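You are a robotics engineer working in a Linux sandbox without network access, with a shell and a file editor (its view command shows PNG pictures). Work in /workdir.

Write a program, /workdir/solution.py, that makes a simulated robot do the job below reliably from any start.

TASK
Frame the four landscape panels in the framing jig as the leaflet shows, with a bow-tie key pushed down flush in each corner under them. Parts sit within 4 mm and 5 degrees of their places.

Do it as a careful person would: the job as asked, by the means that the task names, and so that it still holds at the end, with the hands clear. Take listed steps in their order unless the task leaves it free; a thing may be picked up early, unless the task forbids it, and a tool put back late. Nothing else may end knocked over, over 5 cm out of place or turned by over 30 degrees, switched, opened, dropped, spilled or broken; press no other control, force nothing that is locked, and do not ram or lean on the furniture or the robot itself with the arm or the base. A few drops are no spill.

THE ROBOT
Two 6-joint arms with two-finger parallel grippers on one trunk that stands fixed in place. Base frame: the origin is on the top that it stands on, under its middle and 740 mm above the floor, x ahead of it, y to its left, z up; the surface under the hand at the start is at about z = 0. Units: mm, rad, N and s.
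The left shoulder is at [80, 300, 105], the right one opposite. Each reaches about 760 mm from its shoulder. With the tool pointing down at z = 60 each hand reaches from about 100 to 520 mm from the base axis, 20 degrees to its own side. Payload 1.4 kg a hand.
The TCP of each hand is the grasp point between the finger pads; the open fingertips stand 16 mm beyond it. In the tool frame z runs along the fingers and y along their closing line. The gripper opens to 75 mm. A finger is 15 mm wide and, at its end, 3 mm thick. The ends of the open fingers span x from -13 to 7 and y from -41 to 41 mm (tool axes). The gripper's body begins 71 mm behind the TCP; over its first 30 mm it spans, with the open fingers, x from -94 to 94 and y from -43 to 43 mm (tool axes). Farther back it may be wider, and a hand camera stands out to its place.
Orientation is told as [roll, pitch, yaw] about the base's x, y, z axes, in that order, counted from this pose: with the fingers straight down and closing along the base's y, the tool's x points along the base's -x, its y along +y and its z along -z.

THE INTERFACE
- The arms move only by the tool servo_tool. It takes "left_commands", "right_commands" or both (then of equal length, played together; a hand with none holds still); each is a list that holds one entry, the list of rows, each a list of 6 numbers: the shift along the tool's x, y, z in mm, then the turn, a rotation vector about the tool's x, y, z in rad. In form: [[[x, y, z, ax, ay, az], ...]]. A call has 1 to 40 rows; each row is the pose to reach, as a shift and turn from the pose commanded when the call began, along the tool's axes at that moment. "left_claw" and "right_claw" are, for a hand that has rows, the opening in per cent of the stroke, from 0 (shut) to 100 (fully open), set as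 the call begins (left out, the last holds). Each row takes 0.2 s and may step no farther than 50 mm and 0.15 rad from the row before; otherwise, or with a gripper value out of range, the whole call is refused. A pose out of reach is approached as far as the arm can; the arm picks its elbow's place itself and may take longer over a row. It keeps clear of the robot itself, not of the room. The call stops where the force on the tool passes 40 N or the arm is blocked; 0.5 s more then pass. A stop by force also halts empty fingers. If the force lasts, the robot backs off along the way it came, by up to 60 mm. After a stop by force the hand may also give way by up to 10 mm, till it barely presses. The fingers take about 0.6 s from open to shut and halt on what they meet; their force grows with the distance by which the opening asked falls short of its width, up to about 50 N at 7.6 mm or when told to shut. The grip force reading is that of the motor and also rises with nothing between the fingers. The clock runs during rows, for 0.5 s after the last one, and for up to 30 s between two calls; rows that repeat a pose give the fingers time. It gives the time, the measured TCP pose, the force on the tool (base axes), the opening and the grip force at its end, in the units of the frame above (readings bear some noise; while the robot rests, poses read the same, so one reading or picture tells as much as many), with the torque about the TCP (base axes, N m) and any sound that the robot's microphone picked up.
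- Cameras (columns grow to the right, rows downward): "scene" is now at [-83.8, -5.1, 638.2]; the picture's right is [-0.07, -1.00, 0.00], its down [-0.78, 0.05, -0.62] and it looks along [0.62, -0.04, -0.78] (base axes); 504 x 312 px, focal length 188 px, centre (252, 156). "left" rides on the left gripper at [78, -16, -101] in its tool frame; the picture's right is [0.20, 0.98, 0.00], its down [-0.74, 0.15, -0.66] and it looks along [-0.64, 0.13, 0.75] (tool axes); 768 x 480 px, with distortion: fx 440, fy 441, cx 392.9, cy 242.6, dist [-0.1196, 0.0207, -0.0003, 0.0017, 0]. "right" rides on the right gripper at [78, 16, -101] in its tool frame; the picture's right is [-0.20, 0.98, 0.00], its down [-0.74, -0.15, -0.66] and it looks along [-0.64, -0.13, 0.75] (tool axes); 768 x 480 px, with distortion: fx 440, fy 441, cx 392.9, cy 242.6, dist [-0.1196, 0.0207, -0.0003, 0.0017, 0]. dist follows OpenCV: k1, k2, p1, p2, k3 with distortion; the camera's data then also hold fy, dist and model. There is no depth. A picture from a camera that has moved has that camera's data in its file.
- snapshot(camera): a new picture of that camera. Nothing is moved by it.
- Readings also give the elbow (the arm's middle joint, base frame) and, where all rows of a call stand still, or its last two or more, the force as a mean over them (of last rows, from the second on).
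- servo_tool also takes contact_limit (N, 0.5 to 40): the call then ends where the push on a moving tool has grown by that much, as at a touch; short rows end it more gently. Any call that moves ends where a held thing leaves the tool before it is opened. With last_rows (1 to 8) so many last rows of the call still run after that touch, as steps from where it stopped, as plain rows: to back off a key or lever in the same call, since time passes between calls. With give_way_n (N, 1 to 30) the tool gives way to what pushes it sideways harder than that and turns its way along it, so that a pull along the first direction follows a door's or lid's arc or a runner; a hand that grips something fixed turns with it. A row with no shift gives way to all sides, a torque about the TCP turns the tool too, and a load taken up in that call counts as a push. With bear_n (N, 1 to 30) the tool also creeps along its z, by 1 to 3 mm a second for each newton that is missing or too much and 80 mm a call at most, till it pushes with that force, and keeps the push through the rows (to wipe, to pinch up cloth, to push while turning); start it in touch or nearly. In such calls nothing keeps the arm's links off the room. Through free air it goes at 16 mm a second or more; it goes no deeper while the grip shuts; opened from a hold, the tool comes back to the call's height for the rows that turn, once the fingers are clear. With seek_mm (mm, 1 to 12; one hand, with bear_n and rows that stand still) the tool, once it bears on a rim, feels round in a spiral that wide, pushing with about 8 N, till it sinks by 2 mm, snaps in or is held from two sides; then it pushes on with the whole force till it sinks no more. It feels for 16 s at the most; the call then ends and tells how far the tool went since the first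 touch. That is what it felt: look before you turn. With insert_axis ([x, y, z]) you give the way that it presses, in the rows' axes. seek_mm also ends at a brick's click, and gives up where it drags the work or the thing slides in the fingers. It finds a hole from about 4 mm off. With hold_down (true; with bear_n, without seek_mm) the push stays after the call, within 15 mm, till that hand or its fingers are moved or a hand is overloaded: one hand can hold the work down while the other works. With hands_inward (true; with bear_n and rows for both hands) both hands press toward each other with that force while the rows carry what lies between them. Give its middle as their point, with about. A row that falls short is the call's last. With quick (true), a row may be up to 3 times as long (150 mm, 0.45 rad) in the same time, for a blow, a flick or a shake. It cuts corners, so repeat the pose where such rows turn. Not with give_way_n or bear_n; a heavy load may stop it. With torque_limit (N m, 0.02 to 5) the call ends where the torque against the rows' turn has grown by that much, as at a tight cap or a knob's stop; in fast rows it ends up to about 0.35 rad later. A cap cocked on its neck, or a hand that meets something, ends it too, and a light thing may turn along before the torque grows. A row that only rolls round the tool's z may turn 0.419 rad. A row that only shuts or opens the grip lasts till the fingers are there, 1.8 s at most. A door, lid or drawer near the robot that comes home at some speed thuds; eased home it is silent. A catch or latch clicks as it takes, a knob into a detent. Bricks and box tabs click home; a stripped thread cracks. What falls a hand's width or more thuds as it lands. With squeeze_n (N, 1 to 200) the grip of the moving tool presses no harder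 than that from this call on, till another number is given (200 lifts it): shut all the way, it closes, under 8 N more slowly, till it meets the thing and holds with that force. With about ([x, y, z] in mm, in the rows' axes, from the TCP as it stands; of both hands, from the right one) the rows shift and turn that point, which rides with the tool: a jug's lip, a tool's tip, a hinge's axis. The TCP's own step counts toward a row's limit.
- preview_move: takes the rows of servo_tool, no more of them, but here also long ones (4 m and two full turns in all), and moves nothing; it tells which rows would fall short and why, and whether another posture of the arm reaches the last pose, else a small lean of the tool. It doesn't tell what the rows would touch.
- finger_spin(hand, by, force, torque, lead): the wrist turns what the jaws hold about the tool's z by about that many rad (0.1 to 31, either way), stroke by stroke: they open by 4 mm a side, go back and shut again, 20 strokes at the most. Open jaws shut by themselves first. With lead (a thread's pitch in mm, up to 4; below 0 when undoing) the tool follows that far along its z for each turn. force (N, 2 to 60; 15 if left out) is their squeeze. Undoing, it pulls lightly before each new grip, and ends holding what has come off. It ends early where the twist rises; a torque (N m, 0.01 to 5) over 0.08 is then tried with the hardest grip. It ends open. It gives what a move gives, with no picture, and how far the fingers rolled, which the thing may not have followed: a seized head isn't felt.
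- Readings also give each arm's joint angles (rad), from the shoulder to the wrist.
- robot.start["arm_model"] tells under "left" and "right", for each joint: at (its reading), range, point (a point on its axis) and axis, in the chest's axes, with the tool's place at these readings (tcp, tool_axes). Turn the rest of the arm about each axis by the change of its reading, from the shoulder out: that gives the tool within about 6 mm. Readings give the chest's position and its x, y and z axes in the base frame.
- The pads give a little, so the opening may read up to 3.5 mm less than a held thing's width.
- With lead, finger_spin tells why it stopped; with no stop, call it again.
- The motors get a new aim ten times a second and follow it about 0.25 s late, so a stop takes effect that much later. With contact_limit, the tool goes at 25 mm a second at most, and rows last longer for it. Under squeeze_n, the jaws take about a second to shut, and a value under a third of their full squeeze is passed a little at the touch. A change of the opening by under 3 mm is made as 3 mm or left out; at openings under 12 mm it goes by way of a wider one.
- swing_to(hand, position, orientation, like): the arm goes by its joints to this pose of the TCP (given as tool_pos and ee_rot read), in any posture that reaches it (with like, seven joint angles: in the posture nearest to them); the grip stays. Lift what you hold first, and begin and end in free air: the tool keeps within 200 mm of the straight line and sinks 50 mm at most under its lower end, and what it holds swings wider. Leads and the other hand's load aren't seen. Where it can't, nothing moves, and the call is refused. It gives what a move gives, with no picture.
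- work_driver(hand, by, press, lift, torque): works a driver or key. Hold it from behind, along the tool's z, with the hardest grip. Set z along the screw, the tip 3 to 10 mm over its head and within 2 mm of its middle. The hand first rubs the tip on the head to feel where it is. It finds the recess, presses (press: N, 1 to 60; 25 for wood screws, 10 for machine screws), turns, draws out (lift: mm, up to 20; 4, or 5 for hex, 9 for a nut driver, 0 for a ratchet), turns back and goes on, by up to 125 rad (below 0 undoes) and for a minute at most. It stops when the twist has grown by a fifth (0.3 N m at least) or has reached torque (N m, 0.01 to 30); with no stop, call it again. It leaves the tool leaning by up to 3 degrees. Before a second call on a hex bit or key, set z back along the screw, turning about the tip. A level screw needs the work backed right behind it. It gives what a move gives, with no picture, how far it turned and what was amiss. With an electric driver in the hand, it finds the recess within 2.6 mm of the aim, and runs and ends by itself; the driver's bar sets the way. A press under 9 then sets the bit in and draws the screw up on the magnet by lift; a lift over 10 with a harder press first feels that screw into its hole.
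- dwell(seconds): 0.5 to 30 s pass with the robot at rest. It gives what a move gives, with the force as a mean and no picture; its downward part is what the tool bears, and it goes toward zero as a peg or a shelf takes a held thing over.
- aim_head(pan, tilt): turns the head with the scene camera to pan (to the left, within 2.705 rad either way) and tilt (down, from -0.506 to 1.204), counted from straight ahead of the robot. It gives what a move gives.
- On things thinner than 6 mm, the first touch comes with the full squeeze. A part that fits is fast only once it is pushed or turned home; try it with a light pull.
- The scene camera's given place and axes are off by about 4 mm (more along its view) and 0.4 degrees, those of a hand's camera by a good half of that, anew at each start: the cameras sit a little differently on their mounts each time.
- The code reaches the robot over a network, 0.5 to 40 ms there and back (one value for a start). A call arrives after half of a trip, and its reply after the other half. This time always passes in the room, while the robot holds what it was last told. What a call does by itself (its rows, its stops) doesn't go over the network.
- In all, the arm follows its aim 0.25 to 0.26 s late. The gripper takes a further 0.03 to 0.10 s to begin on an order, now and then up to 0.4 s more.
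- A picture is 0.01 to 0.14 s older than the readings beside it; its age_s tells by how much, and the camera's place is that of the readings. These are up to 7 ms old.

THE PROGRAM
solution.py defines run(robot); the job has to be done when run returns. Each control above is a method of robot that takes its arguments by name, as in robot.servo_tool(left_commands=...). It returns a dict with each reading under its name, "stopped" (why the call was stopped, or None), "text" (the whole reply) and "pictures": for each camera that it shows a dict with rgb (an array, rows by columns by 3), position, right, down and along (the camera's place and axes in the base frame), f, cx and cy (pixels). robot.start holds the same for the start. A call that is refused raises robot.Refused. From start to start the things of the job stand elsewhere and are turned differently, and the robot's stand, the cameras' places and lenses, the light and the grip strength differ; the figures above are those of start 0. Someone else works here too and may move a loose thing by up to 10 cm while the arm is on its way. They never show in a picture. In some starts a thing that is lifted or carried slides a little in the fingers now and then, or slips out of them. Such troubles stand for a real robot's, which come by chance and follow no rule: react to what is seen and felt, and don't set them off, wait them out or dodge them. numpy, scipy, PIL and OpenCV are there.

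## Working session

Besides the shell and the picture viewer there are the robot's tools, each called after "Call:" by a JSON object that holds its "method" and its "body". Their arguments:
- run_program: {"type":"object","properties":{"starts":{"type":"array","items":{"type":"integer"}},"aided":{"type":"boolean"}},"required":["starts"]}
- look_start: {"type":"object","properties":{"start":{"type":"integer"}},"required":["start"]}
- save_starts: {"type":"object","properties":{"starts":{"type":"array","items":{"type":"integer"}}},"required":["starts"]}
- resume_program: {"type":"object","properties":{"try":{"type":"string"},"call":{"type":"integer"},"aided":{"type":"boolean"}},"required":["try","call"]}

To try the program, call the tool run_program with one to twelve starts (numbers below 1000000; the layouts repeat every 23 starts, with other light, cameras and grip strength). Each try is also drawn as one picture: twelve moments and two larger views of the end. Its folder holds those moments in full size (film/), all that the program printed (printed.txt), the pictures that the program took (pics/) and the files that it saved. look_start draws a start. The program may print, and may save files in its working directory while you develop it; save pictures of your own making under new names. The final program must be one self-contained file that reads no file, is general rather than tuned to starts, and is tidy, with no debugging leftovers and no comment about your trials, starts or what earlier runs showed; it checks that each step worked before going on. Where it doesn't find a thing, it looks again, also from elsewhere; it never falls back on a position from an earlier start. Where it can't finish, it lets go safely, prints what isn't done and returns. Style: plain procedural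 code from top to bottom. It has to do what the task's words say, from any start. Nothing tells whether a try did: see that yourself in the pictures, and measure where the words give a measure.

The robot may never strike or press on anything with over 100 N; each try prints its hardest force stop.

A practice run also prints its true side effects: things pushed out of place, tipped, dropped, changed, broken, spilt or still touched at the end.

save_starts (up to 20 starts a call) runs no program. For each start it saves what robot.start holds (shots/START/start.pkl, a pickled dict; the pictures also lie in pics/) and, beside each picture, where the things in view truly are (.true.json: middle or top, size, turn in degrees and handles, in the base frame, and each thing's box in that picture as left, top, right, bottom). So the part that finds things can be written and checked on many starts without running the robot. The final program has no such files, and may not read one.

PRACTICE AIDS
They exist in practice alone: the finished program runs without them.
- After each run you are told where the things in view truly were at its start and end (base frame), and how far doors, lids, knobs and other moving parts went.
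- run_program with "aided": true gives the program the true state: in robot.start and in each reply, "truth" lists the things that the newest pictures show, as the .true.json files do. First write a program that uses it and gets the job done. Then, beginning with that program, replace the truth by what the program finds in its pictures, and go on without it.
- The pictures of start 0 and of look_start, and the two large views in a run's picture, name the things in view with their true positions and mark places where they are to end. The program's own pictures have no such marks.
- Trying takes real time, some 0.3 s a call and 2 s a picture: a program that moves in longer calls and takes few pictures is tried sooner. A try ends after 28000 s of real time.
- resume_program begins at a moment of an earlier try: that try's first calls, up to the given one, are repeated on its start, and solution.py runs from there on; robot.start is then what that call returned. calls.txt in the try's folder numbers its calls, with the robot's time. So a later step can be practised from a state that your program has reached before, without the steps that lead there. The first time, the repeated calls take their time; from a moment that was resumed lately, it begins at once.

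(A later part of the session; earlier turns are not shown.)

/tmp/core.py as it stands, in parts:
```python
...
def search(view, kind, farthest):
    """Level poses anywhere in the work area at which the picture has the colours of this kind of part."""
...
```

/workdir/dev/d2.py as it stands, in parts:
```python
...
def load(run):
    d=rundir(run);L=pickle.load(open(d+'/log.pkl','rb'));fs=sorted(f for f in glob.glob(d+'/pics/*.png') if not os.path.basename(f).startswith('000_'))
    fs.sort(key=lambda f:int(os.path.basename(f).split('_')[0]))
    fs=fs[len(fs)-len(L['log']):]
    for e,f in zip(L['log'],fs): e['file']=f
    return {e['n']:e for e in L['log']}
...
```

Call:
{"method": "run_program", "body": {"starts": [0,11,16,19,17,18,20,22,2,4,14,10], "aided": true}}

```text
start 0: the program ran to its end; ended at 2112 s after 908 calls; force stops 0; side effects: none; picture: runs/033_start0/film.png
truly, at the start (base frame, mm): framing jig middle [287.0, -130.0, 13.0], turned 3.0 degrees; long frame rail middle [319.0, 79.0, 27.0], turned -2.0 degrees; short frame rail middle [470.0, 271.0, 27.0], turned -86.0 degrees; bow-tie key middle [187.0, 156.0, 16.0], turned 151.0 degrees; bow-tie key middle [162.0, 295.0, 13.0], turned -174.0 degrees; long frame rail middle [312.0, -390.0, 27.0], turned 178.0 degrees; short frame rail middle [426.0, -547.0, 27.0], turned 88.0 degrees; bow-tie key middle [119.0, -528.0, 7.0], turned -81.0 degrees; green landscape panel middle [343.0, -534.0, 21.0], turned 175.0 degrees; yellow landscape panel middle [276.0, 312.0, 21.0], turned 179.0 degrees; orange landscape panel middle [246.0, -591.0, 21.0], turned -5.0 degrees; blue landscape panel middle [360.0, 221.0, 21.0], turned 1.0 degrees; moulding board middle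 [323.0, 192.0, 5.0], turned -92.0 degrees; framing leaflet middle [628.0, -279.0, 133.0], turned -92.0 degrees; picture board middle [309.0, -504.0, 5.0], turned -92.0 degrees; paint pail middle [778.0, 307.0, 88.0], turned 12.0 degrees
truly, at the end (base frame, mm): framing jig middle [287.0, -130.0, 13.0], turned 3.0 degrees; long frame rail middle [292.0, -203.0, 32.0], turned 3.0 degrees; short frame rail middle [168.0, -136.0, 32.0], turned -87.0 degrees; bow-tie key middle [180.0, -201.0, 36.0], turned -36.0 degrees; long frame rail middle [283.0, -56.0, 32.0], turned -177.0 degrees; short frame rail middle [406.0, -124.0, 32.0], turned 93.0 degrees; bow-tie key middle [403.0, -191.0, 24.0], turned -131.0 degrees; green landscape panel middle [343.0, -534.0, 21.0], turned 175.0 degrees; yellow landscape panel middle [276.0, 312.0, 21.0], turned 179.0 degrees; orange landscape panel middle [246.0, -591.0, 21.0], turned -5.0 degrees; blue landscape panel middle [359.0, 221.0, 21.0], turned 1.0 degrees; picture board middle [309.0, -504.0, 5.0], turned -92.0 degrees; framing leaflet middle [629.0, -279.0, 133.0], turned -92.0 degrees
truly, parts that move: titanium white pail handle turns from -126 (shut) to 126 (open) degrees: 126 at the start, 126 to 126 on the way, 126 at the end
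The run crashed 2111.6 ne 1632, in inspect | review(look(robot, hand)) | line 2132, in outer | r = inner(*a, **k) | line 853, in look | view, slot = hand_view(robot, hand), ARMS[hand]['slot'] | line 717, in hand_view | picture = robot.snapshot(camera=hand)['pictures'][hand] | line 2110, in call | raise KeyError('out of real time') | KeyError: 'out of real time'
sim 2112 s, real 3701 s, calls 908

start 11: the program ran to its end; ended at 2022 s after 968 calls; force stops 0; side effects: none; picture: runs/033_start11/film.png
truly, at the start (base frame, mm): framing jig middle [276.0, -126.0, 13.0], turned 174.0 degrees; long frame rail middle [306.0, 98.0, 27.0], turned 2.0 degrees; short frame rail middle [447.0, 291.0, 27.0], turned -59.0 degrees; bow-tie key middle [178.0, 172.0, 16.0], turned 11.0 degrees; bow-tie key middle [156.0, 269.0, 16.0], turned -22.0 degrees; long frame rail middle [319.0, -318.0, 27.0], turned 177.0 degrees; short frame rail middle [428.0, -478.0, 27.0], turned 87.0 degrees; bow-tie key middle [178.0, -365.0, 16.0], turned 58.0 degrees; bow-tie key middle [203.0, -557.0, 16.0], turned -128.0 degrees; green landscape panel middle [345.0, -463.0, 21.0], turned 174.0 degrees; yellow landscape panel middle [253.0, 240.0, 21.0], turned 1.0 degrees; orange landscape panel middle [216.0, -424.0, 21.0], turned 84.0 degrees; blue landscape panel middle [327.0, 277.0, 21.0], turned 7.0 degrees; moulding board middle [302.0, 212.0, 5.0], turned -88.0 degrees; picture board middle [312.0, -431.0, 5.0], turned -93.0 degrees; paint pail middle [778.0, 357.0, 88.0], turned 12.0 degrees
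truly, at the end (base frame, mm): framing jig middle [276.0, -126.0, 13.0], turned 174.0 degrees; long frame rail middle [269.0, -200.0, 32.0], turned -6.0 degrees; short frame rail middle [158.0, -114.0, 32.0], turned -95.0 degrees; bow-tie key middle [395.0, -70.0, 24.0], turned -50.0 degrees; long frame rail middle [284.0, -52.0, 32.0], turned 174.0 degrees; short frame rail middle [395.0, -138.0, 32.0], turned 84.0 degrees; green landscape panel middle [181.0, -117.0, 44.0], turned -6.0 degrees; yellow landscape panel middle [244.0, -123.0, 44.0], turned -6.0 degrees; orange landscape panel middle [308.0, -129.0, 44.0], turned -5.0 degrees; blue landscape panel middle [371.0, -136.0, 44.0], turned -6.0 degrees; picture board middle [312.0, -431.0, 5.0], turned -93.0 degrees
truly, parts that move: titanium white pail handle turns from -126 (shut) to 126 (open) degrees: 126 at the start, 126 to 126 on the way, 126 at the end
The frame is finished.
sim 2022 s, real 3448 s, calls 968

start 16: the program ran to its end; ended at 1399 s after 686 calls; force stops 0; side effects: none; picture: runs/033_start16/film.png
truly, at the start (base frame, mm): framing jig middle [315.0, -150.0, 13.0], turned -90.0 degrees; long frame rail middle [305.0, 78.0, 27.0], turned 0.0 degrees; short frame rail middle [422.0, 233.0, 27.0], turned 90.0 degrees; bow-tie key middle [124.0, -21.0, 7.0], turned -179.0 degrees; bow-tie key middle [183.0, 333.0, 16.0], turned -10.0 degrees; long frame rail middle [291.0, -394.0, 27.0], turned -178.0 degrees; short frame rail middle [415.0, -543.0, 27.0], turned 92.0 degrees; bow-tie key middle [157.0, -526.0, 16.0], turned -126.0 degrees; green landscape panel middle [332.0, -536.0, 21.0], turned 179.0 degrees; yellow landscape panel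 middle [256.0, 222.0, 21.0], turned -1.0 degrees; orange landscape panel middle [249.0, -540.0, 21.0], turned -177.0 degrees; blue landscape panel middle [339.0, 222.0, 21.0], turned 3.0 degrees; moulding board middle [304.0, 192.0, 5.0], turned -90.0 degrees; framing leaflet middle [613.0, -295.0, 133.0], turned -85.0 degrees; picture board middle [296.0, -508.0, 5.0], turned -88.0 degrees; paint pail middle [778.0, 307.0, 88.0], turned 12.0 degrees
truly, at the end (base frame, mm): framing jig middle [315.0, -150.0, 13.0], turned -90.0 degrees; long frame rail middle [390.0, -150.0, 32.0], turned 90.0 degrees; short frame rail middle [315.0, -269.0, 32.0], turned 0.0 degrees; bow-tie key middle [248.0, -38.0, 24.0], turned -135.0 degrees; long frame rail middle [241.0, -150.0, 32.0], turned -90.0 degrees; short frame rail middle [314.0, -30.0, 32.0], turned 180.0 degrees; bow-tie key middle [382.0, -263.0, 24.0], turned 45.0 degrees; green landscape panel middle [316.0, -54.0, 44.0], turned -90.0 degrees; yellow landscape panel middle [316.0, -117.0, 44.0], turned -90.0 degrees; orange landscape panel middle [316.0, -181.0, 44.0], turned -90.0 degrees; blue landscape panel middle [316.0, -245.0, 44.0], turned -90.0 degrees; picture board middle [296.0, -508.0, 5.0], turned -88.0 degrees
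truly, parts that move: titanium white pail handle turns from -126 (shut) to 126 (open) degrees: 126 at the start, 126 to 126 on the way, 126 at the end
The frame is finished.
sim 1399 s, real 2868 s, calls 686

start 19: the program ran to its end; ended at 1402 s after 912 calls; force stops 0; side effects: none; picture: runs/033_start19/film.png
truly, at the start (base frame, mm): framing jig middle [315.0, -150.0, 13.0], turned -90.0 degrees; long frame rail middle [315.0, 66.0, 27.0], turned 0.0 degrees; short frame rail middle [478.0, 201.0, 26.0], turned 128.0 degrees; bow-tie key middle [180.0, 133.0, 16.0], turned -118.0 degrees; bow-tie key middle [140.0, 270.0, 7.0], turned -9.0 degrees; long frame rail middle [315.0, -366.0, 27.0], turned -180.0 degrees; short frame rail middle [433.0, -520.0, 27.0], turned 90.0 degrees; bow-tie key middle [183.0, -480.0, 16.0], turned 15.0 degrees; bow-tie key middle [164.0, -614.0, 16.0], turned -56.0 degrees; green landscape panel middle [350.0, -510.0, 21.0], turned 177.0 degrees; yellow landscape panel middle [261.0, 185.0, 21.0], turned 14.0 degrees; orange landscape panel middle [267.0, -510.0, 21.0], turned -179.0 degrees; blue landscape panel middle [350.0, 210.0, 21.0], turned 3.0 degrees; moulding board middle [315.0, 180.0, 5.0], turned -90.0 degrees; framing leaflet middle [607.0, -281.0, 133.0], turned -85.0 degrees; picture board middle [315.0, -480.0, 5.0], turned -90.0 degrees
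truly, at the end (base frame, mm): framing jig middle [245.0, -153.0, 13.0], turned -89.0 degrees; long frame rail middle [411.0, -148.0, 18.0], turned 93.0 degrees; short frame rail middle [478.0, 201.0, 26.0], turned 128.0 degrees; bow-tie key middle [180.0, 133.0, 16.0], turned -118.0 degrees; bow-tie key middle [140.0, 270.0, 7.0], turned -9.0 degrees; long frame rail middle [345.0, 371.0, 18.0], turned 0.0 degrees; short frame rail middle [433.0, -520.0, 27.0], turned 90.0 degrees; bow-tie key middle [183.0, -480.0, 16.0], turned 15.0 degrees; green landscape panel middle [350.0, -510.0, 21.0], turned 177.0 degrees; yellow landscape panel middle [261.0, 185.0, 21.0], turned 14.0 degrees; orange landscape panel middle [267.0, -510.0, 21.0], turned -179.0 degrees; blue landscape panel middle [350.0, 210.0, 21.0], turned 3.0 degrees; picture board middle [315.0, -480.0, 5.0], turned -90.0 degrees
Not placed: 2 x long, 2 x short, 4 x key, 1 x green, 1 x yellow, 1 x orange, 1 x blue
sim 1402 s, real 2389 s, calls 912

start 17: the program ran to its end; ended at 1506 s after 766 calls; force stops 0; side effects: none; picture: runs/033_start17/film.png
truly, at the start (base frame, mm): framing jig middle [315.0, -150.0, 13.0], turned -90.0 degrees; long frame rail middle [315.0, 66.0, 27.0], turned 0.0 degrees; short frame rail middle [433.0, 220.0, 27.0], turned 90.0 degrees; bow-tie key middle [150.0, -54.0, 7.0], turned -130.0 degrees; bow-tie key middle [180.0, 261.0, 16.0], turned 160.0 degrees; long frame rail middle [315.0, -366.0, 27.0], turned 180.0 degrees; short frame rail middle [497.0, -551.0, 25.0], turned 171.0 degrees; bow-tie key middle [199.0, -490.0, 16.0], turned -148.0 degrees; bow-tie key middle [208.0, -569.0, 16.0], turned -113.0 degrees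; green landscape panel middle [350.0, -510.0, 21.0], turned 177.0 degrees; yellow landscape panel middle [267.0, 210.0, 21.0], turned -1.0 degrees; orange landscape panel middle [267.0, -510.0, 21.0], turned -179.0 degrees; blue landscape panel middle [350.0, 210.0, 21.0], turned 3.0 degrees; moulding board middle [315.0, 180.0, 5.0], turned -90.0 degrees; framing leaflet middle [600.0, -278.0, 133.0], turned -91.0 degrees; picture board middle [315.0, -480.0, 5.0], turned -90.0 degrees
truly, at the end (base frame, mm): framing jig middle [315.0, -150.0, 13.0], turned -90.0 degrees; long frame rail middle [389.0, -151.0, 32.0], turned 90.0 degrees; short frame rail middle [314.0, -31.0, 32.0], turned -180.0 degrees; bow-tie key middle [247.0, -38.0, 24.0], turned -133.0 degrees; long frame rail middle [240.0, -151.0, 32.0], turned -90.0 degrees; short frame rail middle [315.0, -269.0, 32.0], turned 0.0 degrees; bow-tie key middle [382.0, -38.0, 24.0], turned -45.0 degrees; bow-tie key middle [382.0, -263.0, 24.0], turned -137.0 degrees; green landscape panel middle [315.0, -55.0, 44.0], turned -90.0 degrees; yellow landscape panel middle [315.0, -119.0, 44.0], turned -90.0 degrees; orange landscape panel middle [314.0, -183.0, 44.0], turned -90.0 degrees; blue landscape panel middle [314.0, -246.0, 44.0], turned -90.0 degrees; picture board middle [315.0, -480.0, 5.0], turned -90.0 degrees
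truly, parts that move: titanium white pail handle turns from -126 (shut) to 126 (open) degrees: 126 at the start, 126 to 126 on the way, 126 at the end
The frame is finished.
sim 1506 s, real 3038 s, calls 766

start 18: the program ran to its end; ended at 1891 s after 911 calls; force stops 0; side effects: bow tie is still touched; picture: runs/033_start18/film.png
truly, at the start (base frame, mm): framing jig middle [273.0, -128.0, 13.0], turned 176.0 degrees; long frame rail middle [315.0, 66.0, 27.0], turned 0.0 degrees; short frame rail middle [455.0, 243.0, 27.0], turned -76.0 degrees; bow-tie key middle [210.0, 168.0, 16.0], turned 117.0 degrees; bow-tie key middle [185.0, 251.0, 16.0], turned -2.0 degrees; long frame rail middle [320.0, -356.0, 27.0], turned -178.0 degrees; short frame rail middle [445.0, -505.0, 27.0], turned 92.0 degrees; green landscape panel middle [307.0, -566.0, 21.0], turned 175.0 degrees; yellow landscape panel middle [267.0, 210.0, 21.0], turned -1.0 degrees; orange landscape panel middle [219.0, -484.0, 21.0], turned -171.0 degrees; blue landscape panel middle [350.0, 210.0, 21.0], turned 3.0 degrees; moulding board middle [315.0, 180.0, 5.0], turned -90.0 degrees; framing leaflet middle [600.0, -280.0, 133.0], turned -90.0 degrees; picture board middle [325.0, -470.0, 5.0], turned -88.0 degrees; paint pail middle [778.0, 307.0, 88.0], turned 12.0 degrees; paint pail lid middle [778.0, 307.0, 171.0], turned 12.0 degrees
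truly, at the end (base frame, mm): framing jig middle [273.0, -128.0, 13.0], turned 176.0 degrees; long frame rail middle [269.0, -203.0, 32.0], turned -4.0 degrees; short frame rail middle [154.0, -120.0, 32.0], turned -94.0 degrees; long frame rail middle [279.0, -54.0, 32.0], turned 176.0 degrees; short frame rail middle [392.0, -137.0, 32.0], turned 86.0 degrees; bow-tie key middle [157.0, -189.0, 38.0], turned 131.0 degrees; bow-tie key middle [166.0, -53.0, 24.0], turned 39.0 degrees; green landscape panel middle [307.0, -566.0, 21.0], turned 175.0 degrees; yellow landscape panel middle [267.0, 210.0, 21.0], turned -1.0 degrees; orange landscape panel middle [219.0, -484.0, 21.0], turned -171.0 degrees; blue landscape panel middle [350.0, 210.0, 21.0], turned 3.0 degrees; picture board middle [325.0, -470.0, 5.0], turned -88.0 degrees; moulding board middle [315.0, 180.0, 5.0], turned -90.0 degrees; framing leaflet middle [600.0, -280.0, 133.0], turned -90.0 degrees
truly, parts that move: titanium white pail handle turns from -126 (shut) to 126 (open) degrees: 126 at the start, 126 to 126 on the way, 126 at the end
The run crashed 1891.3  in outer | r = inner(*a, **k) | line 1003, in ease | play(robot, hand, np.r_[rows + lead + tremble, rows[-1] + SHAKE[4:]]) | line 943, in play | reply = robot.servo_tool(**{hand + '_commands': [[np.r_[step[:3, 3], turn_of(step)].tolist() for step in steps]]}, **options) | line 2110, in call | raise KeyError('out of real time') | KeyError: 'out of real time'
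sim 1891 s, real 3700 s, calls 911

start 20: the program ran to its end; ended at 1375 s after 670 calls; force stops 0; side effects: none; picture: runs/033_start20/film.png
truly, at the start (base frame, mm): framing jig middle [315.0, -150.0, 13.0], turned -90.0 degrees; long frame rail middle [315.0, 66.0, 27.0], turned 0.0 degrees; short frame rail middle [490.0, 265.0, 24.0], turned -111.0 degrees; bow-tie key middle [193.0, 160.0, 16.0], turned -100.0 degrees; bow-tie key middle [201.0, 199.0, 16.0], turned 141.0 degrees; long frame rail middle [306.0, -371.0, 27.0], turned 178.0 degrees; short frame rail middle [419.0, -528.0, 27.0], turned 88.0 degrees; bow-tie key middle [185.0, -622.0, 16.0], turned -116.0 degrees; green landscape panel middle [337.0, -516.0, 21.0], turned 175.0 degrees; yellow landscape panel middle [267.0, 210.0, 21.0], turned -1.0 degrees; orange landscape panel middle [254.0, -514.0, 21.0], turned 179.0 degrees; blue landscape panel middle [350.0, 210.0, 21.0], turned 3.0 degrees; moulding board middle [315.0, 180.0, 5.0], turned -90.0 degrees; framing leaflet middle [601.0, -331.0, 133.0], turned -92.0 degrees; picture board middle [302.0, -485.0, 5.0], turned -92.0 degrees; paint pail middle [778.0, 307.0, 88.0], turned 12.0 degrees
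truly, at the end (base frame, mm): framing jig middle [315.0, -150.0, 13.0], turned -90.0 degrees; long frame rail middle [389.0, -151.0, 32.0], turned 90.0 degrees; short frame rail middle [315.0, -31.0, 32.0], turned -180.0 degrees; long frame rail middle [240.0, -151.0, 32.0], turned -90.0 degrees; short frame rail middle [314.0, -270.0, 32.0], turned 0.0 degrees; bow-tie key middle [382.0, -263.0, 24.0], turned 42.0 degrees; bow-tie key middle [247.0, -263.0, 24.0], turned -44.0 degrees; green landscape panel middle [314.0, -56.0, 44.0], turned -90.0 degrees; yellow landscape panel middle [315.0, -118.0, 44.0], turned -90.0 degrees; orange landscape panel middle [316.0, -182.0, 44.0], turned -90.0 degrees; blue landscape panel middle [316.0, -246.0, 44.0], turned -90.0 degrees; picture board middle [302.0, -485.0, 5.0], turned -92.0 degrees
truly, parts that move: titanium white pail handle turns from -126 (shut) to 126 (open) degrees: 126 at the start, 126 to 126 on the way, 126 at the end
The frame is finished.
sim 1375 s, real 2881 s, calls 670

start 22: the program ran to its end; ended at 1643 s after 827 calls; force stops 0; side effects: none; picture: runs/033_start22/film.png
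truly, at the start (base frame, mm): framing jig middle [315.0, -100.0, 13.0], turned -90.0 degrees; long frame rail middle [315.0, 128.0, 27.0], turned 2.0 degrees; short frame rail middle [473.0, 292.0, 26.0], turned 129.0 degrees; bow-tie key middle [199.0, 180.0, 16.0], turned 155.0 degrees; bow-tie key middle [167.0, 259.0, 16.0], turned -144.0 degrees; long frame rail middle [315.0, -316.0, 27.0], turned -180.0 degrees; short frame rail middle [433.0, -470.0, 27.0], turned 90.0 degrees; bow-tie key middle [166.0, -431.0, 16.0], turned -25.0 degrees; bow-tie key middle [92.0, -497.0, 7.0], turned 61.0 degrees; green landscape panel middle [350.0, -460.0, 21.0], turned 177.0 degrees; yellow landscape panel middle [263.0, 271.0, 21.0], turned 1.0 degrees; orange landscape panel middle [267.0, -460.0, 21.0], turned -179.0 degrees; blue landscape panel middle [346.0, 273.0, 21.0], turned 5.0 degrees; moulding board middle [312.0, 242.0, 5.0], turned -88.0 degrees; picture board middle [315.0, -430.0, 5.0], turned -90.0 degrees; paint pail middle [778.0, 357.0, 88.0], turned 12.0 degrees
truly, at the end (base frame, mm): framing jig middle [315.0, -100.0, 13.0], turned -90.0 degrees; long frame rail middle [389.0, -101.0, 32.0], turned 90.0 degrees; short frame rail middle [315.0, 18.0, 32.0], turned -180.0 degrees; bow-tie key middle [248.0, -213.0, 24.0], turned -45.0 degrees; long frame rail middle [240.0, -101.0, 32.0], turned -90.0 degrees; short frame rail middle [314.0, -220.0, 32.0], turned 0.0 degrees; bow-tie key middle [248.0, 12.0, 24.0], turned 44.0 degrees; green landscape panel middle [315.0, -5.0, 44.0], turned -90.0 degrees; yellow landscape panel middle [315.0, -68.0, 44.0], turned -90.0 degrees; orange landscape panel middle [315.0, -132.0, 44.0], turned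 -90.0 degrees; blue landscape panel middle [314.0, -196.0, 44.0], turned -90.0 degrees; picture board middle [315.0, -430.0, 5.0], turned -90.0 degrees
truly, parts that move: titanium white pail handle turns from -126 (shut) to 126 (open) degrees: 126 at the start, 126 to 126 on the way, 126 at the end
The frame is finished.
sim 1643 s, real 3182 s, calls 827

start 2: the program ran to its end; ended at 1533 s after 732 calls; force stops 0; side effects: none; picture: runs/033_start2/film.png
truly, at the start (base frame, mm): framing jig middle [315.0, -100.0, 13.0], turned -90.0 degrees; long frame rail middle [320.0, 138.0, 27.0], turned 5.0 degrees; short frame rail middle [423.0, 302.0, 27.0], turned 95.0 degrees; bow-tie key middle [173.0, 185.0, 16.0], turned -13.0 degrees; long frame rail middle [319.0, -325.0, 27.0], turned -178.0 degrees; short frame rail middle [442.0, -474.0, 27.0], turned 92.0 degrees; bow-tie key middle [274.0, -614.0, 7.0], turned -48.0 degrees; bow-tie key middle [173.0, -558.0, 16.0], turned 80.0 degrees; green landscape panel middle [359.0, -467.0, 21.0], turned 179.0 degrees; yellow landscape panel middle [259.0, 277.0, 21.0], turned 4.0 degrees; orange landscape panel middle [276.0, -470.0, 21.0], turned -177.0 degrees; blue landscape panel middle [342.0, 284.0, 21.0], turned 8.0 degrees; moulding board middle [309.0, 251.0, 5.0], turned -85.0 degrees; picture board middle [323.0, -439.0, 5.0], turned -88.0 degrees; framing leaflet middle [614.0, -243.0, 133.0], turned -88.0 degrees; paint pail middle [778.0, 357.0, 88.0], turned 12.0 degrees
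truly, at the end (base frame, mm): framing jig middle [315.0, -100.0, 13.0], turned -90.0 degrees; long frame rail middle [389.0, -101.0, 32.0], turned 90.0 degrees; short frame rail middle [315.0, 19.0, 32.0], turned 180.0 degrees; long frame rail middle [240.0, -101.0, 32.0], turned -90.0 degrees; short frame rail middle [314.0, -220.0, 32.0], turned 0.0 degrees; bow-tie key middle [381.0, -213.0, 24.0], turned 42.0 degrees; green landscape panel middle [315.0, -5.0, 44.0], turned -90.0 degrees; yellow landscape panel middle [315.0, -68.0, 44.0], turned -90.0 degrees; orange landscape panel middle [314.0, -132.0, 44.0], turned -90.0 degrees; blue landscape panel middle [315.0, -196.0, 44.0], turned -90.0 degrees; picture board middle [323.0, -439.0, 5.0], turned -88.0 degrees
truly, parts that move: titanium white pail handle turns from -126 (shut) to 126 (open) degrees: 126 at the start, 126 to 126 on the way, 126 at the end
The frame is finished.
sim 1533 s, real 3021 s, calls 732

start 4: the program ran to its end; ended at 1540 s after 796 calls; force stops 0; side effects: none; picture: runs/033_start4/film.png
truly, at the start (base frame, mm): framing jig middle [315.0, -150.0, 13.0], turned -90.0 degrees; long frame rail middle [305.0, 82.0, 27.0], turned 3.0 degrees; short frame rail middle [414.0, 242.0, 27.0], turned 93.0 degrees; bow-tie key middle [100.0, -14.0, 7.0], turned -168.0 degrees; bow-tie key middle [180.0, 328.0, 16.0], turned 59.0 degrees; long frame rail middle [319.0, -364.0, 27.0], turned 179.0 degrees; short frame rail middle [433.0, -521.0, 27.0], turned 89.0 degrees; bow-tie key middle [167.0, -438.0, 16.0], turned 103.0 degrees; bow-tie key middle [114.0, -577.0, 7.0], turned 33.0 degrees; green landscape panel middle [350.0, -509.0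, 21.0], turned 176.0 degrees; yellow landscape panel middle [249.0, 223.0, 21.0], turned 2.0 degrees; orange landscape panel middle [267.0, -507.0, 21.0], turned 180.0 degrees; blue landscape panel middle [332.0, 228.0, 21.0], turned 6.0 degrees; moulding board middle [299.0, 196.0, 5.0], turned -87.0 degrees; picture board middle [316.0, -478.0, 5.0], turned -91.0 degrees; paint pail lid middle [778.0, 307.0, 171.0], turned 12.0 degrees
truly, at the end (base frame, mm): framing jig middle [315.0, -150.0, 13.0], turned -90.0 degrees; long frame rail middle [390.0, -150.0, 32.0], turned 90.0 degrees; short frame rail middle [315.0, -30.0, 32.0], turned -180.0 degrees; bow-tie key middle [248.0, -262.0, 24.0], turned -45.0 degrees; long frame rail middle [241.0, -150.0, 32.0], turned -90.0 degrees; short frame rail middle [315.0, -269.0, 32.0], turned 0.0 degrees; green landscape panel middle [315.0, -55.0, 44.0], turned -90.0 degrees; yellow landscape panel middle [316.0, -119.0, 44.0], turned -90.0 degrees; orange landscape panel middle [315.0, -183.0, 44.0], turned -90.0 degrees; blue landscape panel middle [316.0, -245.0, 44.0], turned -90.0 degrees; picture board middle [316.0, -478.0, 5.0], turned -91.0 degrees
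truly, parts that move: titanium white pail handle turns from -126 (shut) to 126 (open) degrees: 126 at the start, 126 to 126 on the way, 126 at the end
The frame is finished.
sim 1540 s, real 3100 s, calls 796

start 14: the program ran to its end; ended at 1816 s after 928 calls; force stops 0; side effects: none; picture: runs/033_start14/film.png
truly, at the start (base frame, mm): framing jig middle [315.0, -150.0, 13.0], turned -90.0 degrees; long frame rail middle [308.0, 86.0, 27.0], turned -1.0 degrees; short frame rail middle [429.0, 238.0, 27.0], turned 89.0 degrees; bow-tie key middle [98.0, -14.0, 7.0], turned -148.0 degrees; bow-tie key middle [207.0, 224.0, 16.0], turned -150.0 degrees; long frame rail middle [296.0, -393.0, 27.0], turned -175.0 degrees; short frame rail middle [427.0, -535.0, 27.0], turned 95.0 degrees; bow-tie key middle [192.0, -469.0, 16.0], turned -169.0 degrees; bow-tie key middle [165.0, -567.0, 16.0], turned -167.0 degrees; green landscape panel middle [344.0, -533.0, 21.0], turned -178.0 degrees; yellow landscape panel middle [263.0, 231.0, 21.0], turned -2.0 degrees; orange landscape panel middle [251.0, -588.0, 21.0], turned 175.0 degrees; blue landscape panel middle [346.0, 230.0, 21.0], turned 2.0 degrees; moulding board middle [311.0, 200.0, 5.0], turned -91.0 degrees; framing leaflet middle [615.0, -299.0, 133.0], turned -93.0 degrees; picture board middle [306.0, -506.0, 5.0], turned -85.0 degrees
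truly, at the end (base frame, mm): framing jig middle [315.0, -150.0, 13.0], turned -90.0 degrees; long frame rail middle [390.0, -149.0, 32.0], turned 90.0 degrees; short frame rail middle [315.0, -30.0, 32.0], turned -180.0 degrees; bow-tie key middle [248.0, -261.0, 24.0], turned 135.0 degrees; bow-tie key middle [248.0, -37.0, 24.0], turned -137.0 degrees; long frame rail middle [241.0, -149.0, 32.0], turned -90.0 degrees; short frame rail middle [315.0, -268.0, 32.0], turned 0.0 degrees; green landscape panel middle [316.0, -54.0, 44.0], turned -90.0 degrees; yellow landscape panel middle [316.0, -118.0, 44.0], turned -90.0 degrees; orange landscape panel middle [314.0, -181.0, 44.0], turned -89.0 degrees; blue landscape panel middle [315.0, -245.0, 44.0], turned -90.0 degrees; picture board middle [306.0, -506.0, 5.0], turned -85.0 degrees
truly, parts that move: titanium white pail handle turns from -126 (shut) to 126 (open) degrees: 126 at the start, 126 to 126 on the way, 126 at the end
The frame is finished.
sim 1816 s, real 3381 s, calls 928

start 10: the program ran to its end; ended at 2065 s after 1046 calls; force stops 0; side effects: season blue is still touched; picture: runs/033_start10/film.png
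truly, at the start (base frame, mm): framing jig middle [315.0, -100.0, 13.0], turned -90.0 degrees; long frame rail middle [315.0, 116.0, 27.0], turned 0.0 degrees; short frame rail middle [484.0, 278.0, 25.0], turned -72.0 degrees; bow-tie key middle [155.0, 17.0, 7.0], turned -163.0 degrees; bow-tie key middle [143.0, 296.0, 7.0], turned -158.0 degrees; long frame rail middle [315.0, -316.0, 27.0], turned -180.0 degrees; short frame rail middle [449.0, -539.0, 27.0], turned -89.0 degrees; bow-tie key middle [147.0, -587.0, 7.0], turned 85.0 degrees; green landscape panel middle [361.0, -437.0, 21.0], turned 2.0 degrees; yellow landscape panel middle [269.0, 305.0, 21.0], turned -170.0 degrees; orange landscape panel middle [269.0, -490.0, 21.0], turned -21.0 degrees; blue landscape panel middle [350.0, 260.0, 21.0], turned 3.0 degrees; moulding board middle [315.0, 230.0, 5.0], turned -90.0 degrees; picture board middle [315.0, -430.0, 5.0], turned -90.0 degrees; paint pail middle [778.0, 357.0, 88.0], turned 12.0 degrees; paint pail lid middle [778.0, 357.0, 171.0], turned 12.0 degrees
truly, at the end (base frame, mm): framing jig middle [315.0, -100.0, 13.0], turned -90.0 degrees; long frame rail middle [390.0, -100.0, 32.0], turned 90.0 degrees; short frame rail middle [314.0, 20.0, 32.0], turned -180.0 degrees; bow-tie key middle [383.0, -212.0, 24.0], turned 44.0 degrees; long frame rail middle [241.0, -100.0, 32.0], turned -90.0 degrees; short frame rail middle [315.0, -220.0, 32.0], turned 0.0 degrees; bow-tie key middle [247.0, 12.0, 24.0], turned -133.0 degrees; green landscape panel middle [316.0, -5.0, 44.0], turned -90.0 degrees; yellow landscape panel middle [315.0, -67.0, 44.0], turned -90.0 degrees; orange landscape panel middle [315.0, -132.0, 44.0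], turned -90.0 degrees; blue landscape panel middle [315.0, -195.0, 45.0], turned -90.0 degrees; picture board middle [315.0, -430.0, 5.0], turned -90.0 degrees; framing leaflet middle [606.0, -263.0, 133.0], turned -92.0 degrees; moulding board middle [315.0, 229.0, 5.0], turned -90.0 degrees
truly, parts that move: titanium white pail handle turns from -126 (shut) to 126 (open) degrees: 126 at the start, 126 to 126 on the way, 126 at the end
The run crashed 2065.2  1724, in check_hold | return look(robot, hand) | line 2132, in outer | r = inner(*a, **k) | line 853, in look | view, slot = hand_view(robot, hand), ARMS[hand]['slot'] | line 717, in hand_view | picture = robot.snapshot(camera=hand)['pictures'][hand] | line 2110, in call | raise KeyError('out of real time') | KeyError: 'out of real time'
sim 2065 s, real 3701 s, calls 1046
```

```bash
cd /workdir; W=1100 python3 dev/ev.py 033; python3 - <<'EOF'
import pickle
L=pickle.load(open('/workdir/runs/033_start19/log.pkl','rb'))['log']
last=None
for e in L:
    for u in e['truth'] or []:
        if u['name']=='framing jig' and (u['centre'],u['yaw'])!=last: last=(u['centre'],u['yaw']);print(e['n'],e['camera'],last)
EOF
```

```text
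033_start0 85:lo(313,-394)R9 =1#62 129:lo(323,76)R17 =2#89 166:sh(477,268)L17 =1#137 243:sh(424,-553)R0 =1#141 259:sh(413,-494)R9 !SLIP 280:sh(496,-308)R90>relay =1#175 322:sh(385,-309)R34 =2#210 375:ke(193,155)R26 =1#314 621:ke(116,-530)R26 =2#416 879:ke(188,-439)R9 =3#513 1099:ke(172,288)L17>relay =3#516 1109:ke(170,290)L37>relay =3#537 1146:ke(114,78)R26 !SLIP 1219:ke(187,-200)L130>relay =3#570 1261:ke(187,-200)L130>relay =3#580 !NOWAY 1304:ke(187,-199)L130>relay !UNSEEN !NOWAY 1353:ke(144,-257)L59>relay =3#605 1378:ke(129,-176)L124>relay =3#609 1410:ke(151,-257)L60>relay =3#619 1436:ke(143,-180)L56>relay =3#623 1462:ke(140,-233)L114>relay =3#631 1530:ke(187,-201)L121>relay !there is no way for the left arm 1546:ke(187,-201)L128>relay =3#656 !NOWAY 1581:ke(187,-199)L130>relay =3#666 !NOWAY 1626:ke(187,-200)L130>relay !MISS 1667:ke(183,-204)L122>relay =3#691 1699:ke(178,-215)R17 !NOTCH 1822:ke(109,49)R26 !FLUSH 1888:ke(173,-204)R0>relay =3#829 1923:ke(110,52)R26 !FLUSH 1996:ke(173,-210)L60>relay !there is no way for the left arm 2010:ke(173,-210)L52>relay =3#881 !NOWAY !CRASH
033_start10 87:lo(318,-316)R9 =1#57 124:lo(313,117)R26 =2#84 163:sh(453,-539)R17 =1#127 228:sh(474,280)L0 =1#130 239:sh(477,281)L0 =2#156 277:ke(151,-589)R17 !NOTCH 582:ke(136,-24)R17 !NOTCH 895:ke(136,-23)R34 =1#546 1108:ke(152,16)R0 =2#647 1316:ke(170,-411)R17 !FLUSH 1393:ke(381,-201)R34 =3#729 !NOWAYx2 1456:ke(139,302)L32>relay =3#737 1487:ke(139,302)L32>relay !UNSEEN !NOWAY 1528:ke(139,302)L32>relay !UNSEEN !the left arm fell short of a pose 1551:ke(137,297)L23>relay =3#788 1587:ke(140,-3)R26 =4#838 1679:gr(400,-507)R9>relay =0#856 1708:gr(134,-50)L9 !PEGS !SLIP 1842:gr(279,124)R17 =1#952 1890:ye(264,305)L17 =1#976 1932:or(270,-492)R0 =1#1006 1985:bl(345,260)L9>relay =0#1025 2020:bl(134,-26)R9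 !CRASH
033_start11 84:lo(318,-317)R9 =1#57 123:lo(306,99)R17 =2#86 162:sh(449,294)L17 =1#136 243:sh(428,-480)R0 =2#177 310:ke(180,174)R26 =1#283 551:ke(202,-560)R26 =2#373 754:ke(157,274)L32>relay =2#395 !NOWAY 804:ke(114,47)R17 !MISS 837:ke(111,48)R17 =2#412 863:ke(77,35)L32>relay =2#435 894:ke(126,52)R26 =3#527 1133:ke(178,-367)R0>relay =3#549 1174:ke(110,51)L26 !MISS 1201:ke(110,49)R17 !MISS 1231:ke(110,42)L26 =3#577 1246:ke(111,27)L26 !MISS 1261:ke(111,27)R17 !MISS 1293:ke(109,26)L26 !MISS 1319:ke(108,25)L26>relay =3#638 1363:ke(138,49)R17 !MISS 1395:ke(136,50)L26 !MISS 1426:ke(136,51)R26 !MISS 1458:ke(137,52)L17>relay =3#704 1509:ke(135,51)L26 !MISS 1540:ke(135,51)R17 !MISS 1577:ke(140,38)L26 !MISS 1608:ke(142,38)R17 =4#851 1812:gr(344,-463)R9 =1#875 1851:ye(254,242)L17 =1#898 1891:or(211,-423)R9>relay =0#918 1931:or(236,125)L26 =1#941 1977:bl(329,279)L34 =1#966 !FINISHED
033_start14 82:lo(291,-395)R9 =1#68 137:lo(302,88)R17 =1#70 141:lo(298,86)R17 =2#102 193:sh(424,239)L9 =1#150 269:sh(423,-537)R9 =2#190 335:ke(160,-571)R26 =1#285 553:ke(188,-471)R17 =2#383 779:ke(201,226)R26 !NOTCH 1066:ke(133,25)R17 !MISS 1092:ke(133,25)R34 =3#612 1198:ke(92,-15)L40>relay =3#634 1244:ke(135,-23)R9 !MISS 1277:ke(135,-21)R17 !SLIP 1296:ke(140,-3)R9 !MISS 1317:ke(138,-5)R17>relay =3#675 1325:ke(137,17)R9 !MISS 1353:ke(139,18)R17>relay !MISS 1376:ke(141,29)R9 =3#704 1400:ke(92,12)L32>relay =3#730 1439:ke(135,1)R9 =4#823 1652:gr(339,-536)R9 =1#844 1681:ye(259,233)R34 =1#873 1728:or(246,-589)R9 =1#896 1763:bl(341,231)R34 =1#926 !FINISHED
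033_start16 83:lo(294,-397)R9 =1#67 134:lo(310,76)R17 =2#94 174:sh(419,-548)R26 =1#130 233:sh(429,232)L17>relay =1#150 274:sh(111,-126)R9 =2#177 325:ke(128,-20)R26 =1#275 552:ke(160,-533)R0 =2#369 770:ke(190,-455)R26 =3#467 989:ke(190,336)L0 =4#573 1216:gr(333,-541)R9 =1#597 1258:ye(262,222)R34 =0#599 1262:ye(262,220)R34 =1#622 1294:or(249,-543)R9 =1#655 1346:bl(345,221)R34 =1#684 !FINISHED
033_start17 88:lo(306,-367)R9 =1#77 155:lo(306,68)R17 =2#109 200:sh(424,224)L9 =1#148 262:sh(493,-548)R34>relay !UNSEEN 284:sh(480,-549)R17>relay =1#158 288:sh(488,-549)R26>relay =1#180 328:sh(110,-125)R0 =2#219 390:ke(141,-52)R26 =1#317 612:ke(200,-570)R26 =2#421 848:ke(191,-490)R17 =3#522 1069:ke(168,258)R129>relay =3#524 1074:ke(171,267)R34>relay =3#547 1108:ke(135,4)R9 =4#640 1312:gr(342,-510)R9 =1#663 1347:ye(258,215)R34 =1#692 1389:or(257,-508)R9 !SLIP 1414:or(302,-458)R34 =1#731 1449:bl(340,214)R34 =1#764 !FINISHED
033_start18 83:lo(313,-359)R9 =1#58 123:lo(312,65)R17 =2#92 169:sh(456,242)L17 =1#122 220:sh(436,-509)R9 =2#153 274:ke(208,169)R26 =1#278 550:ke(173,-611)R26 !UNSEEN 561:ke(176,-610)R26 =2#383 803:ke(183,254)R34 !NOTCH 1111:ke(105,77)R9 =3#567 1181:ke(142,-506)R26 !NOTCH 1447:ke(209,77)L26 !there is no way for the left arm 1497:ke(110,49)L26 !MISS 1514:ke(110,49)R26 !NOTCH 1639:ke(210,77)L26 !there is no way for the left arm 1687:ke(185,75)L26 !NOTCH !the left arm fell short of a pose 1838:ke(135,73)R26 !CRASH
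033_start19 84:lo(316,-364)R9 =0#78 152:lo(237,-150)R9 =0#126 218:lo(237,-149)R9 =0#174 284:lo(239,-149)R9 =0#221 348:lo(238,-149)R9 =0#268 413:lo(236,-149)R9 =0#316 479:lo(237,-149)R9 !SLIP 499:lo(222,-152)L26 !NODOWN 595:lo(312,73)R17 =0#415 652:lo(396,-155)R17 =0#463 723:lo(396,-148)R17 =0#511 796:lo(398,-147)R17 =0#561 869:lo(399,-148)R17 =0#609 943:lo(400,-148)R17 =0#657 1015:lo(400,-148)R17 =0#705 1088:lo(400,-148)R17 =0#753 1161:lo(401,-149)R17 =0#800 1230:lo(398,-149)R17 =0#848 1302:lo(401,-149)R17 =0#900 1381:lo(401,-148)R17 !SLIP !the long parts could not all be placed !Not placed: 2 x long, 2 x short, 4 x key, 1 x green, 1 x yellow, 1 x o
033_start2 93:lo(309,-329)R9 =1#77 160:lo(313,135)R34 =2#107 204:sh(419,300)L9 =1#144 263:sh(432,-480)R9 =2#171 309:ke(161,-563)R26 =1#280 567:ke(264,-620)R26 =2#383 803:ke(166,185)L0 =3#488 1041:ke(157,357)L12>relay =3#507 1074:ke(134,4)R0 =4#615 1324:gr(348,-473)R9 =1#638 1359:ye(250,275)L17 =1#661 1399:or(264,-473)R9 =1#687 1442:bl(335,285)L9>relay =0#706 1478:bl(135,-75)R9 =1#730 !FINISHED
033_start20 83:lo(307,-372)R9 =1#69 137:lo(316,67)R17 =2#100 183:sh(499,275)L26 =0#103 194:sh(490,265)L26 =1#151 263:sh(421,-529)R9 =2#183 316:ke(184,-412)R26 =1#276 546:ke(202,201)R34 =2#370 769:ke(195,163)L9 =3#473 981:ke(185,-626)R0 =4#573 1219:gr(339,-514)R9 =1#594 1249:ye(269,211)R34 !UNSEEN 1260:ye(268,212)L9 =1#624 1302:or(254,-512)R9 =1#647 1338:bl(352,212)R34 =1#668 !FINISHED
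033_start22 84:lo(312,-321)R9 =1#57 122:lo(321,125)R26 =2#84 164:sh(480,287)L26 =1#112 213:sh(431,-477)R0 =2#155 282:ke(206,179)R26 =1#257 516:ke(88,-501)R17 !MISS 541:ke(163,-434)R17 =2#385 780:ke(95,-491)R9 !SLIP 800:ke(69,-476)R9 !MISS 817:ke(174,263)R34 !NOTCH 1128:ke(157,-24)R0 =3#669 1367:ke(69,-474)R26 =3#671 1371:ke(73,-465)R9 =4#706 1426:gr(329,-400)R9 =1#728 1456:ye(271,270)L9 =1#756 1507:or(263,-464)R9 =1#779 1546:bl(355,271)L9>relay =0#799 1584:bl(162,-27)R9 =1#825 !FINISHED
033_start4 83:lo(329,-367)R9 =1#71 143:lo(319,81)R17 =1#73 147:lo(315,79)R26 =2#103 195:sh(429,241)L17 =0#152 273:sh(330,-33)L17 =1#196 334:sh(442,-526)R0 =2#223 379:ke(122,-583)R26 =1#321 593:ke(176,-441)R26 =2#415 813:ke(112,-15)R26 =3#517 1024:ke(195,330)L0>relay =3#539 1064:ke(135,0)R9 =4#630 1284:gr(361,-512)R9 =1#655 1321:ye(261,223)R34 =1#681 1361:or(276,-509)R9 !SLIP 1377:or(278,-507)R34 =1#714 1409:bl(347,228)R34 !PEGS 1498:bl(289,104)R9 =1#794 !FINISHED
2 left ([315.0, -150.0, 13.0], -90.0)
25 right ([276.0, -152.0, 13.0], -90.0)
27 right ([245.0, -153.0, 13.0], -89.0)
```

```bash
cd /workdir; cat > dev/trials.py <<'EOF'
import glob,re,sys,collections
import numpy as np
R=[]
for run in sys.argv[1:]:
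  for d in sorted(glob.glob(f'/workdir/runs/{run}*')):
    for l in open(d+'/dbg.txt'):
        m=re.search(r'TRIAL (\d+) (\w+) (\S+) (\S+) (\S+) (\w) pitch (\d+) \[([^]]*)\] noise \[([^]]*)\] h \[([^]]*)\]\s*(?:TRUE\[([^]]*)\])? took (\d+)',l)
        if m:
            h=[float(v) for v in m[10].split()]
            R.append(dict(run=d.split('/')[-1],t=l.split()[0],i=int(m[1]),mode=m[2],a=float(m[3]),down=float(m[4]),lat=float(m[5]),hand=m[6],pitch=int(m[7]),at=[float(v) for v in m[8].split()],noise=np.array([float(v) for v in m[9].split()]),h=h,tz=float(m[11].split()[2]) if m[11] else np.nan,took=int(m[12])))
def show(name,rows):
    if rows: print(name.ljust(28),'n',len(rows),'first %.2f'%np.mean([r['h'][0]<11 for r in rows]),'any %.2f'%np.mean([r['h'][-1]<11 for r in rows]),'true %.2f'%np.mean([r['tz']<12 for r in rows if r['tz']==r['tz']]),'took %.0f'%np.mean([r['took'] for r in rows]))
if __name__=='__main__':
  for mode in sorted({r['mode'] for r in R}):
    S=[r for r in R if r['mode']==mode];show(mode,S);show('  fresh',[r for r in S if r['i']==0])
    for k in ('a','down','lat','hand','pitch'):
        vals=sorted({r[k] for r in S})
        if len(vals)>1 and (mode not in('two','seek') or k in('hand','pitch')):
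            for v in vals: show('  %s=%s'%(k,v),[r for r in S if r[k]==v])
EOF
python3 dev/trials.py 033
```

```text
seek                         n 75 first 0.21 any 0.21 true 0.21 took 22
  fresh                      n 9 first 0.22 any 0.22 true 0.22 took 22
  hand=l                     n 5 first 0.60 any 0.60 true 0.60 took 17
  hand=r                     n 70 first 0.19 any 0.19 true 0.19 took 22
  pitch=0                    n 10 first 0.10 any 0.10 true 0.10 took 22
  pitch=1                    n 3 first 0.00 any 0.00 true 0.00 took 26
  pitch=8                    n 2 first 1.00 any 1.00 true 1.00 took 10
  pitch=9                    n 7 first 0.29 any 0.29 true 0.29 took 19
  pitch=16                   n 4 first 0.00 any 0.00 true 0.00 took 24
  pitch=17                   n 6 first 0.67 any 0.67 true 0.67 took 16
  pitch=25                   n 14 first 0.14 any 0.14 true 0.14 took 23
  pitch=26                   n 23 first 0.17 any 0.17 true 0.17 took 24
  pitch=27                   n 1 first 1.00 any 1.00 true 1.00 took 21
  pitch=34                   n 5 first 0.00 any 0.00 true 0.00 took 26
three                        n 209 first 0.79 any 0.82 true 0.84 took 17
  fresh                      n 28 first 0.79 any 0.86 true 0.86 took 18
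  a=0.2                      n 183 first 0.80 any 0.83 true 0.85 took 17
  a=0.3                      n 26 first 0.73 any 0.77 true 0.77 took 17
  down=1.2                   n 110 first 0.84 any 0.86 true 0.87 took 17
  down=2.5                   n 99 first 0.75 any 0.78 true 0.81 took 17
  lat=0.0                    n 110 first 0.79 any 0.81 true 0.83 took 17
  lat=1.5                    n 99 first 0.80 any 0.84 true 0.86 took 17
  hand=l                     n 13 first 0.77 any 0.77 true 0.77 took 17
  hand=r                     n 196 first 0.80 any 0.83 true 0.85 took 17
  pitch=0                    n 18 first 0.67 any 0.67 true 0.67 took 16
  pitch=1                    n 15 first 0.53 any 0.53 true 0.67 took 17
  pitch=8                    n 4 first 1.00 any 1.00 true 1.00 took 16
  pitch=9                    n 22 first 0.91 any 0.91 true 0.91 took 15
  pitch=16                   n 13 first 0.62 any 0.62 true 0.77 took 18
  pitch=17                   n 11 first 0.73 any 1.00 true 1.00 took 18
  pitch=18                   n 1 first 1.00 any 1.00 true 1.00 took 19
  pitch=24                   n 1 first 1.00 any 1.00 true 1.00 took 16
  pitch=25                   n 28 first 0.82 any 0.86 true 0.86 took 19
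  pitch=26                   n 68 first 0.94 any 0.94 true 0.94 took 16
  pitch=27                   n 8 first 0.75 any 0.75 true 0.75 took 15
  pitch=34                   n 19 first 0.53 any 0.63 true 0.63 took 17
  pitch=35                   n 1 first 1.00 any 1.00 true 1.00 took 13
two                          n 61 first 0.54 any 0.59 true 0.59 took 18
  fresh                      n 7 first 0.43 any 0.57 true 0.57 took 19
  hand=l                     n 6 first 0.67 any 0.67 true 0.67 took 18
  hand=r                     n 55 first 0.53 any 0.58 true 0.58 took 18
  pitch=0                    n 5 first 1.00 any 1.00 true 1.00 took 16
  pitch=1                    n 5 first 0.80 any 1.00 true 1.00 took 17
  pitch=8                    n 2 first 0.00 any 0.00 true 0.00 took 20
  pitch=9                    n 3 first 1.00 any 1.00 true 1.00 took 17
  pitch=16                   n 8 first 0.25 any 0.25 true 0.25 took 18
  pitch=17                   n 4 first 0.75 any 0.75 true 0.75 took 16
  pitch=18                   n 1 first 0.00 any 0.00 true 0.00 took 20
  pitch=24                   n 1 first 1.00 any 1.00 true 1.00 took 14
  pitch=25                   n 7 first 0.71 any 1.00 true 1.00 took 17
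  pitch=26                   n 14 first 0.36 any 0.36 true 0.36 took 18
  pitch=27                   n 4 first 0.50 any 0.50 true 0.50 took 17
  pitch=34                   n 5 first 0.20 any 0.20 true 0.20 took 19
  pitch=35                   n 2 first 1.00 any 1.00 true 1.00 took 19
```

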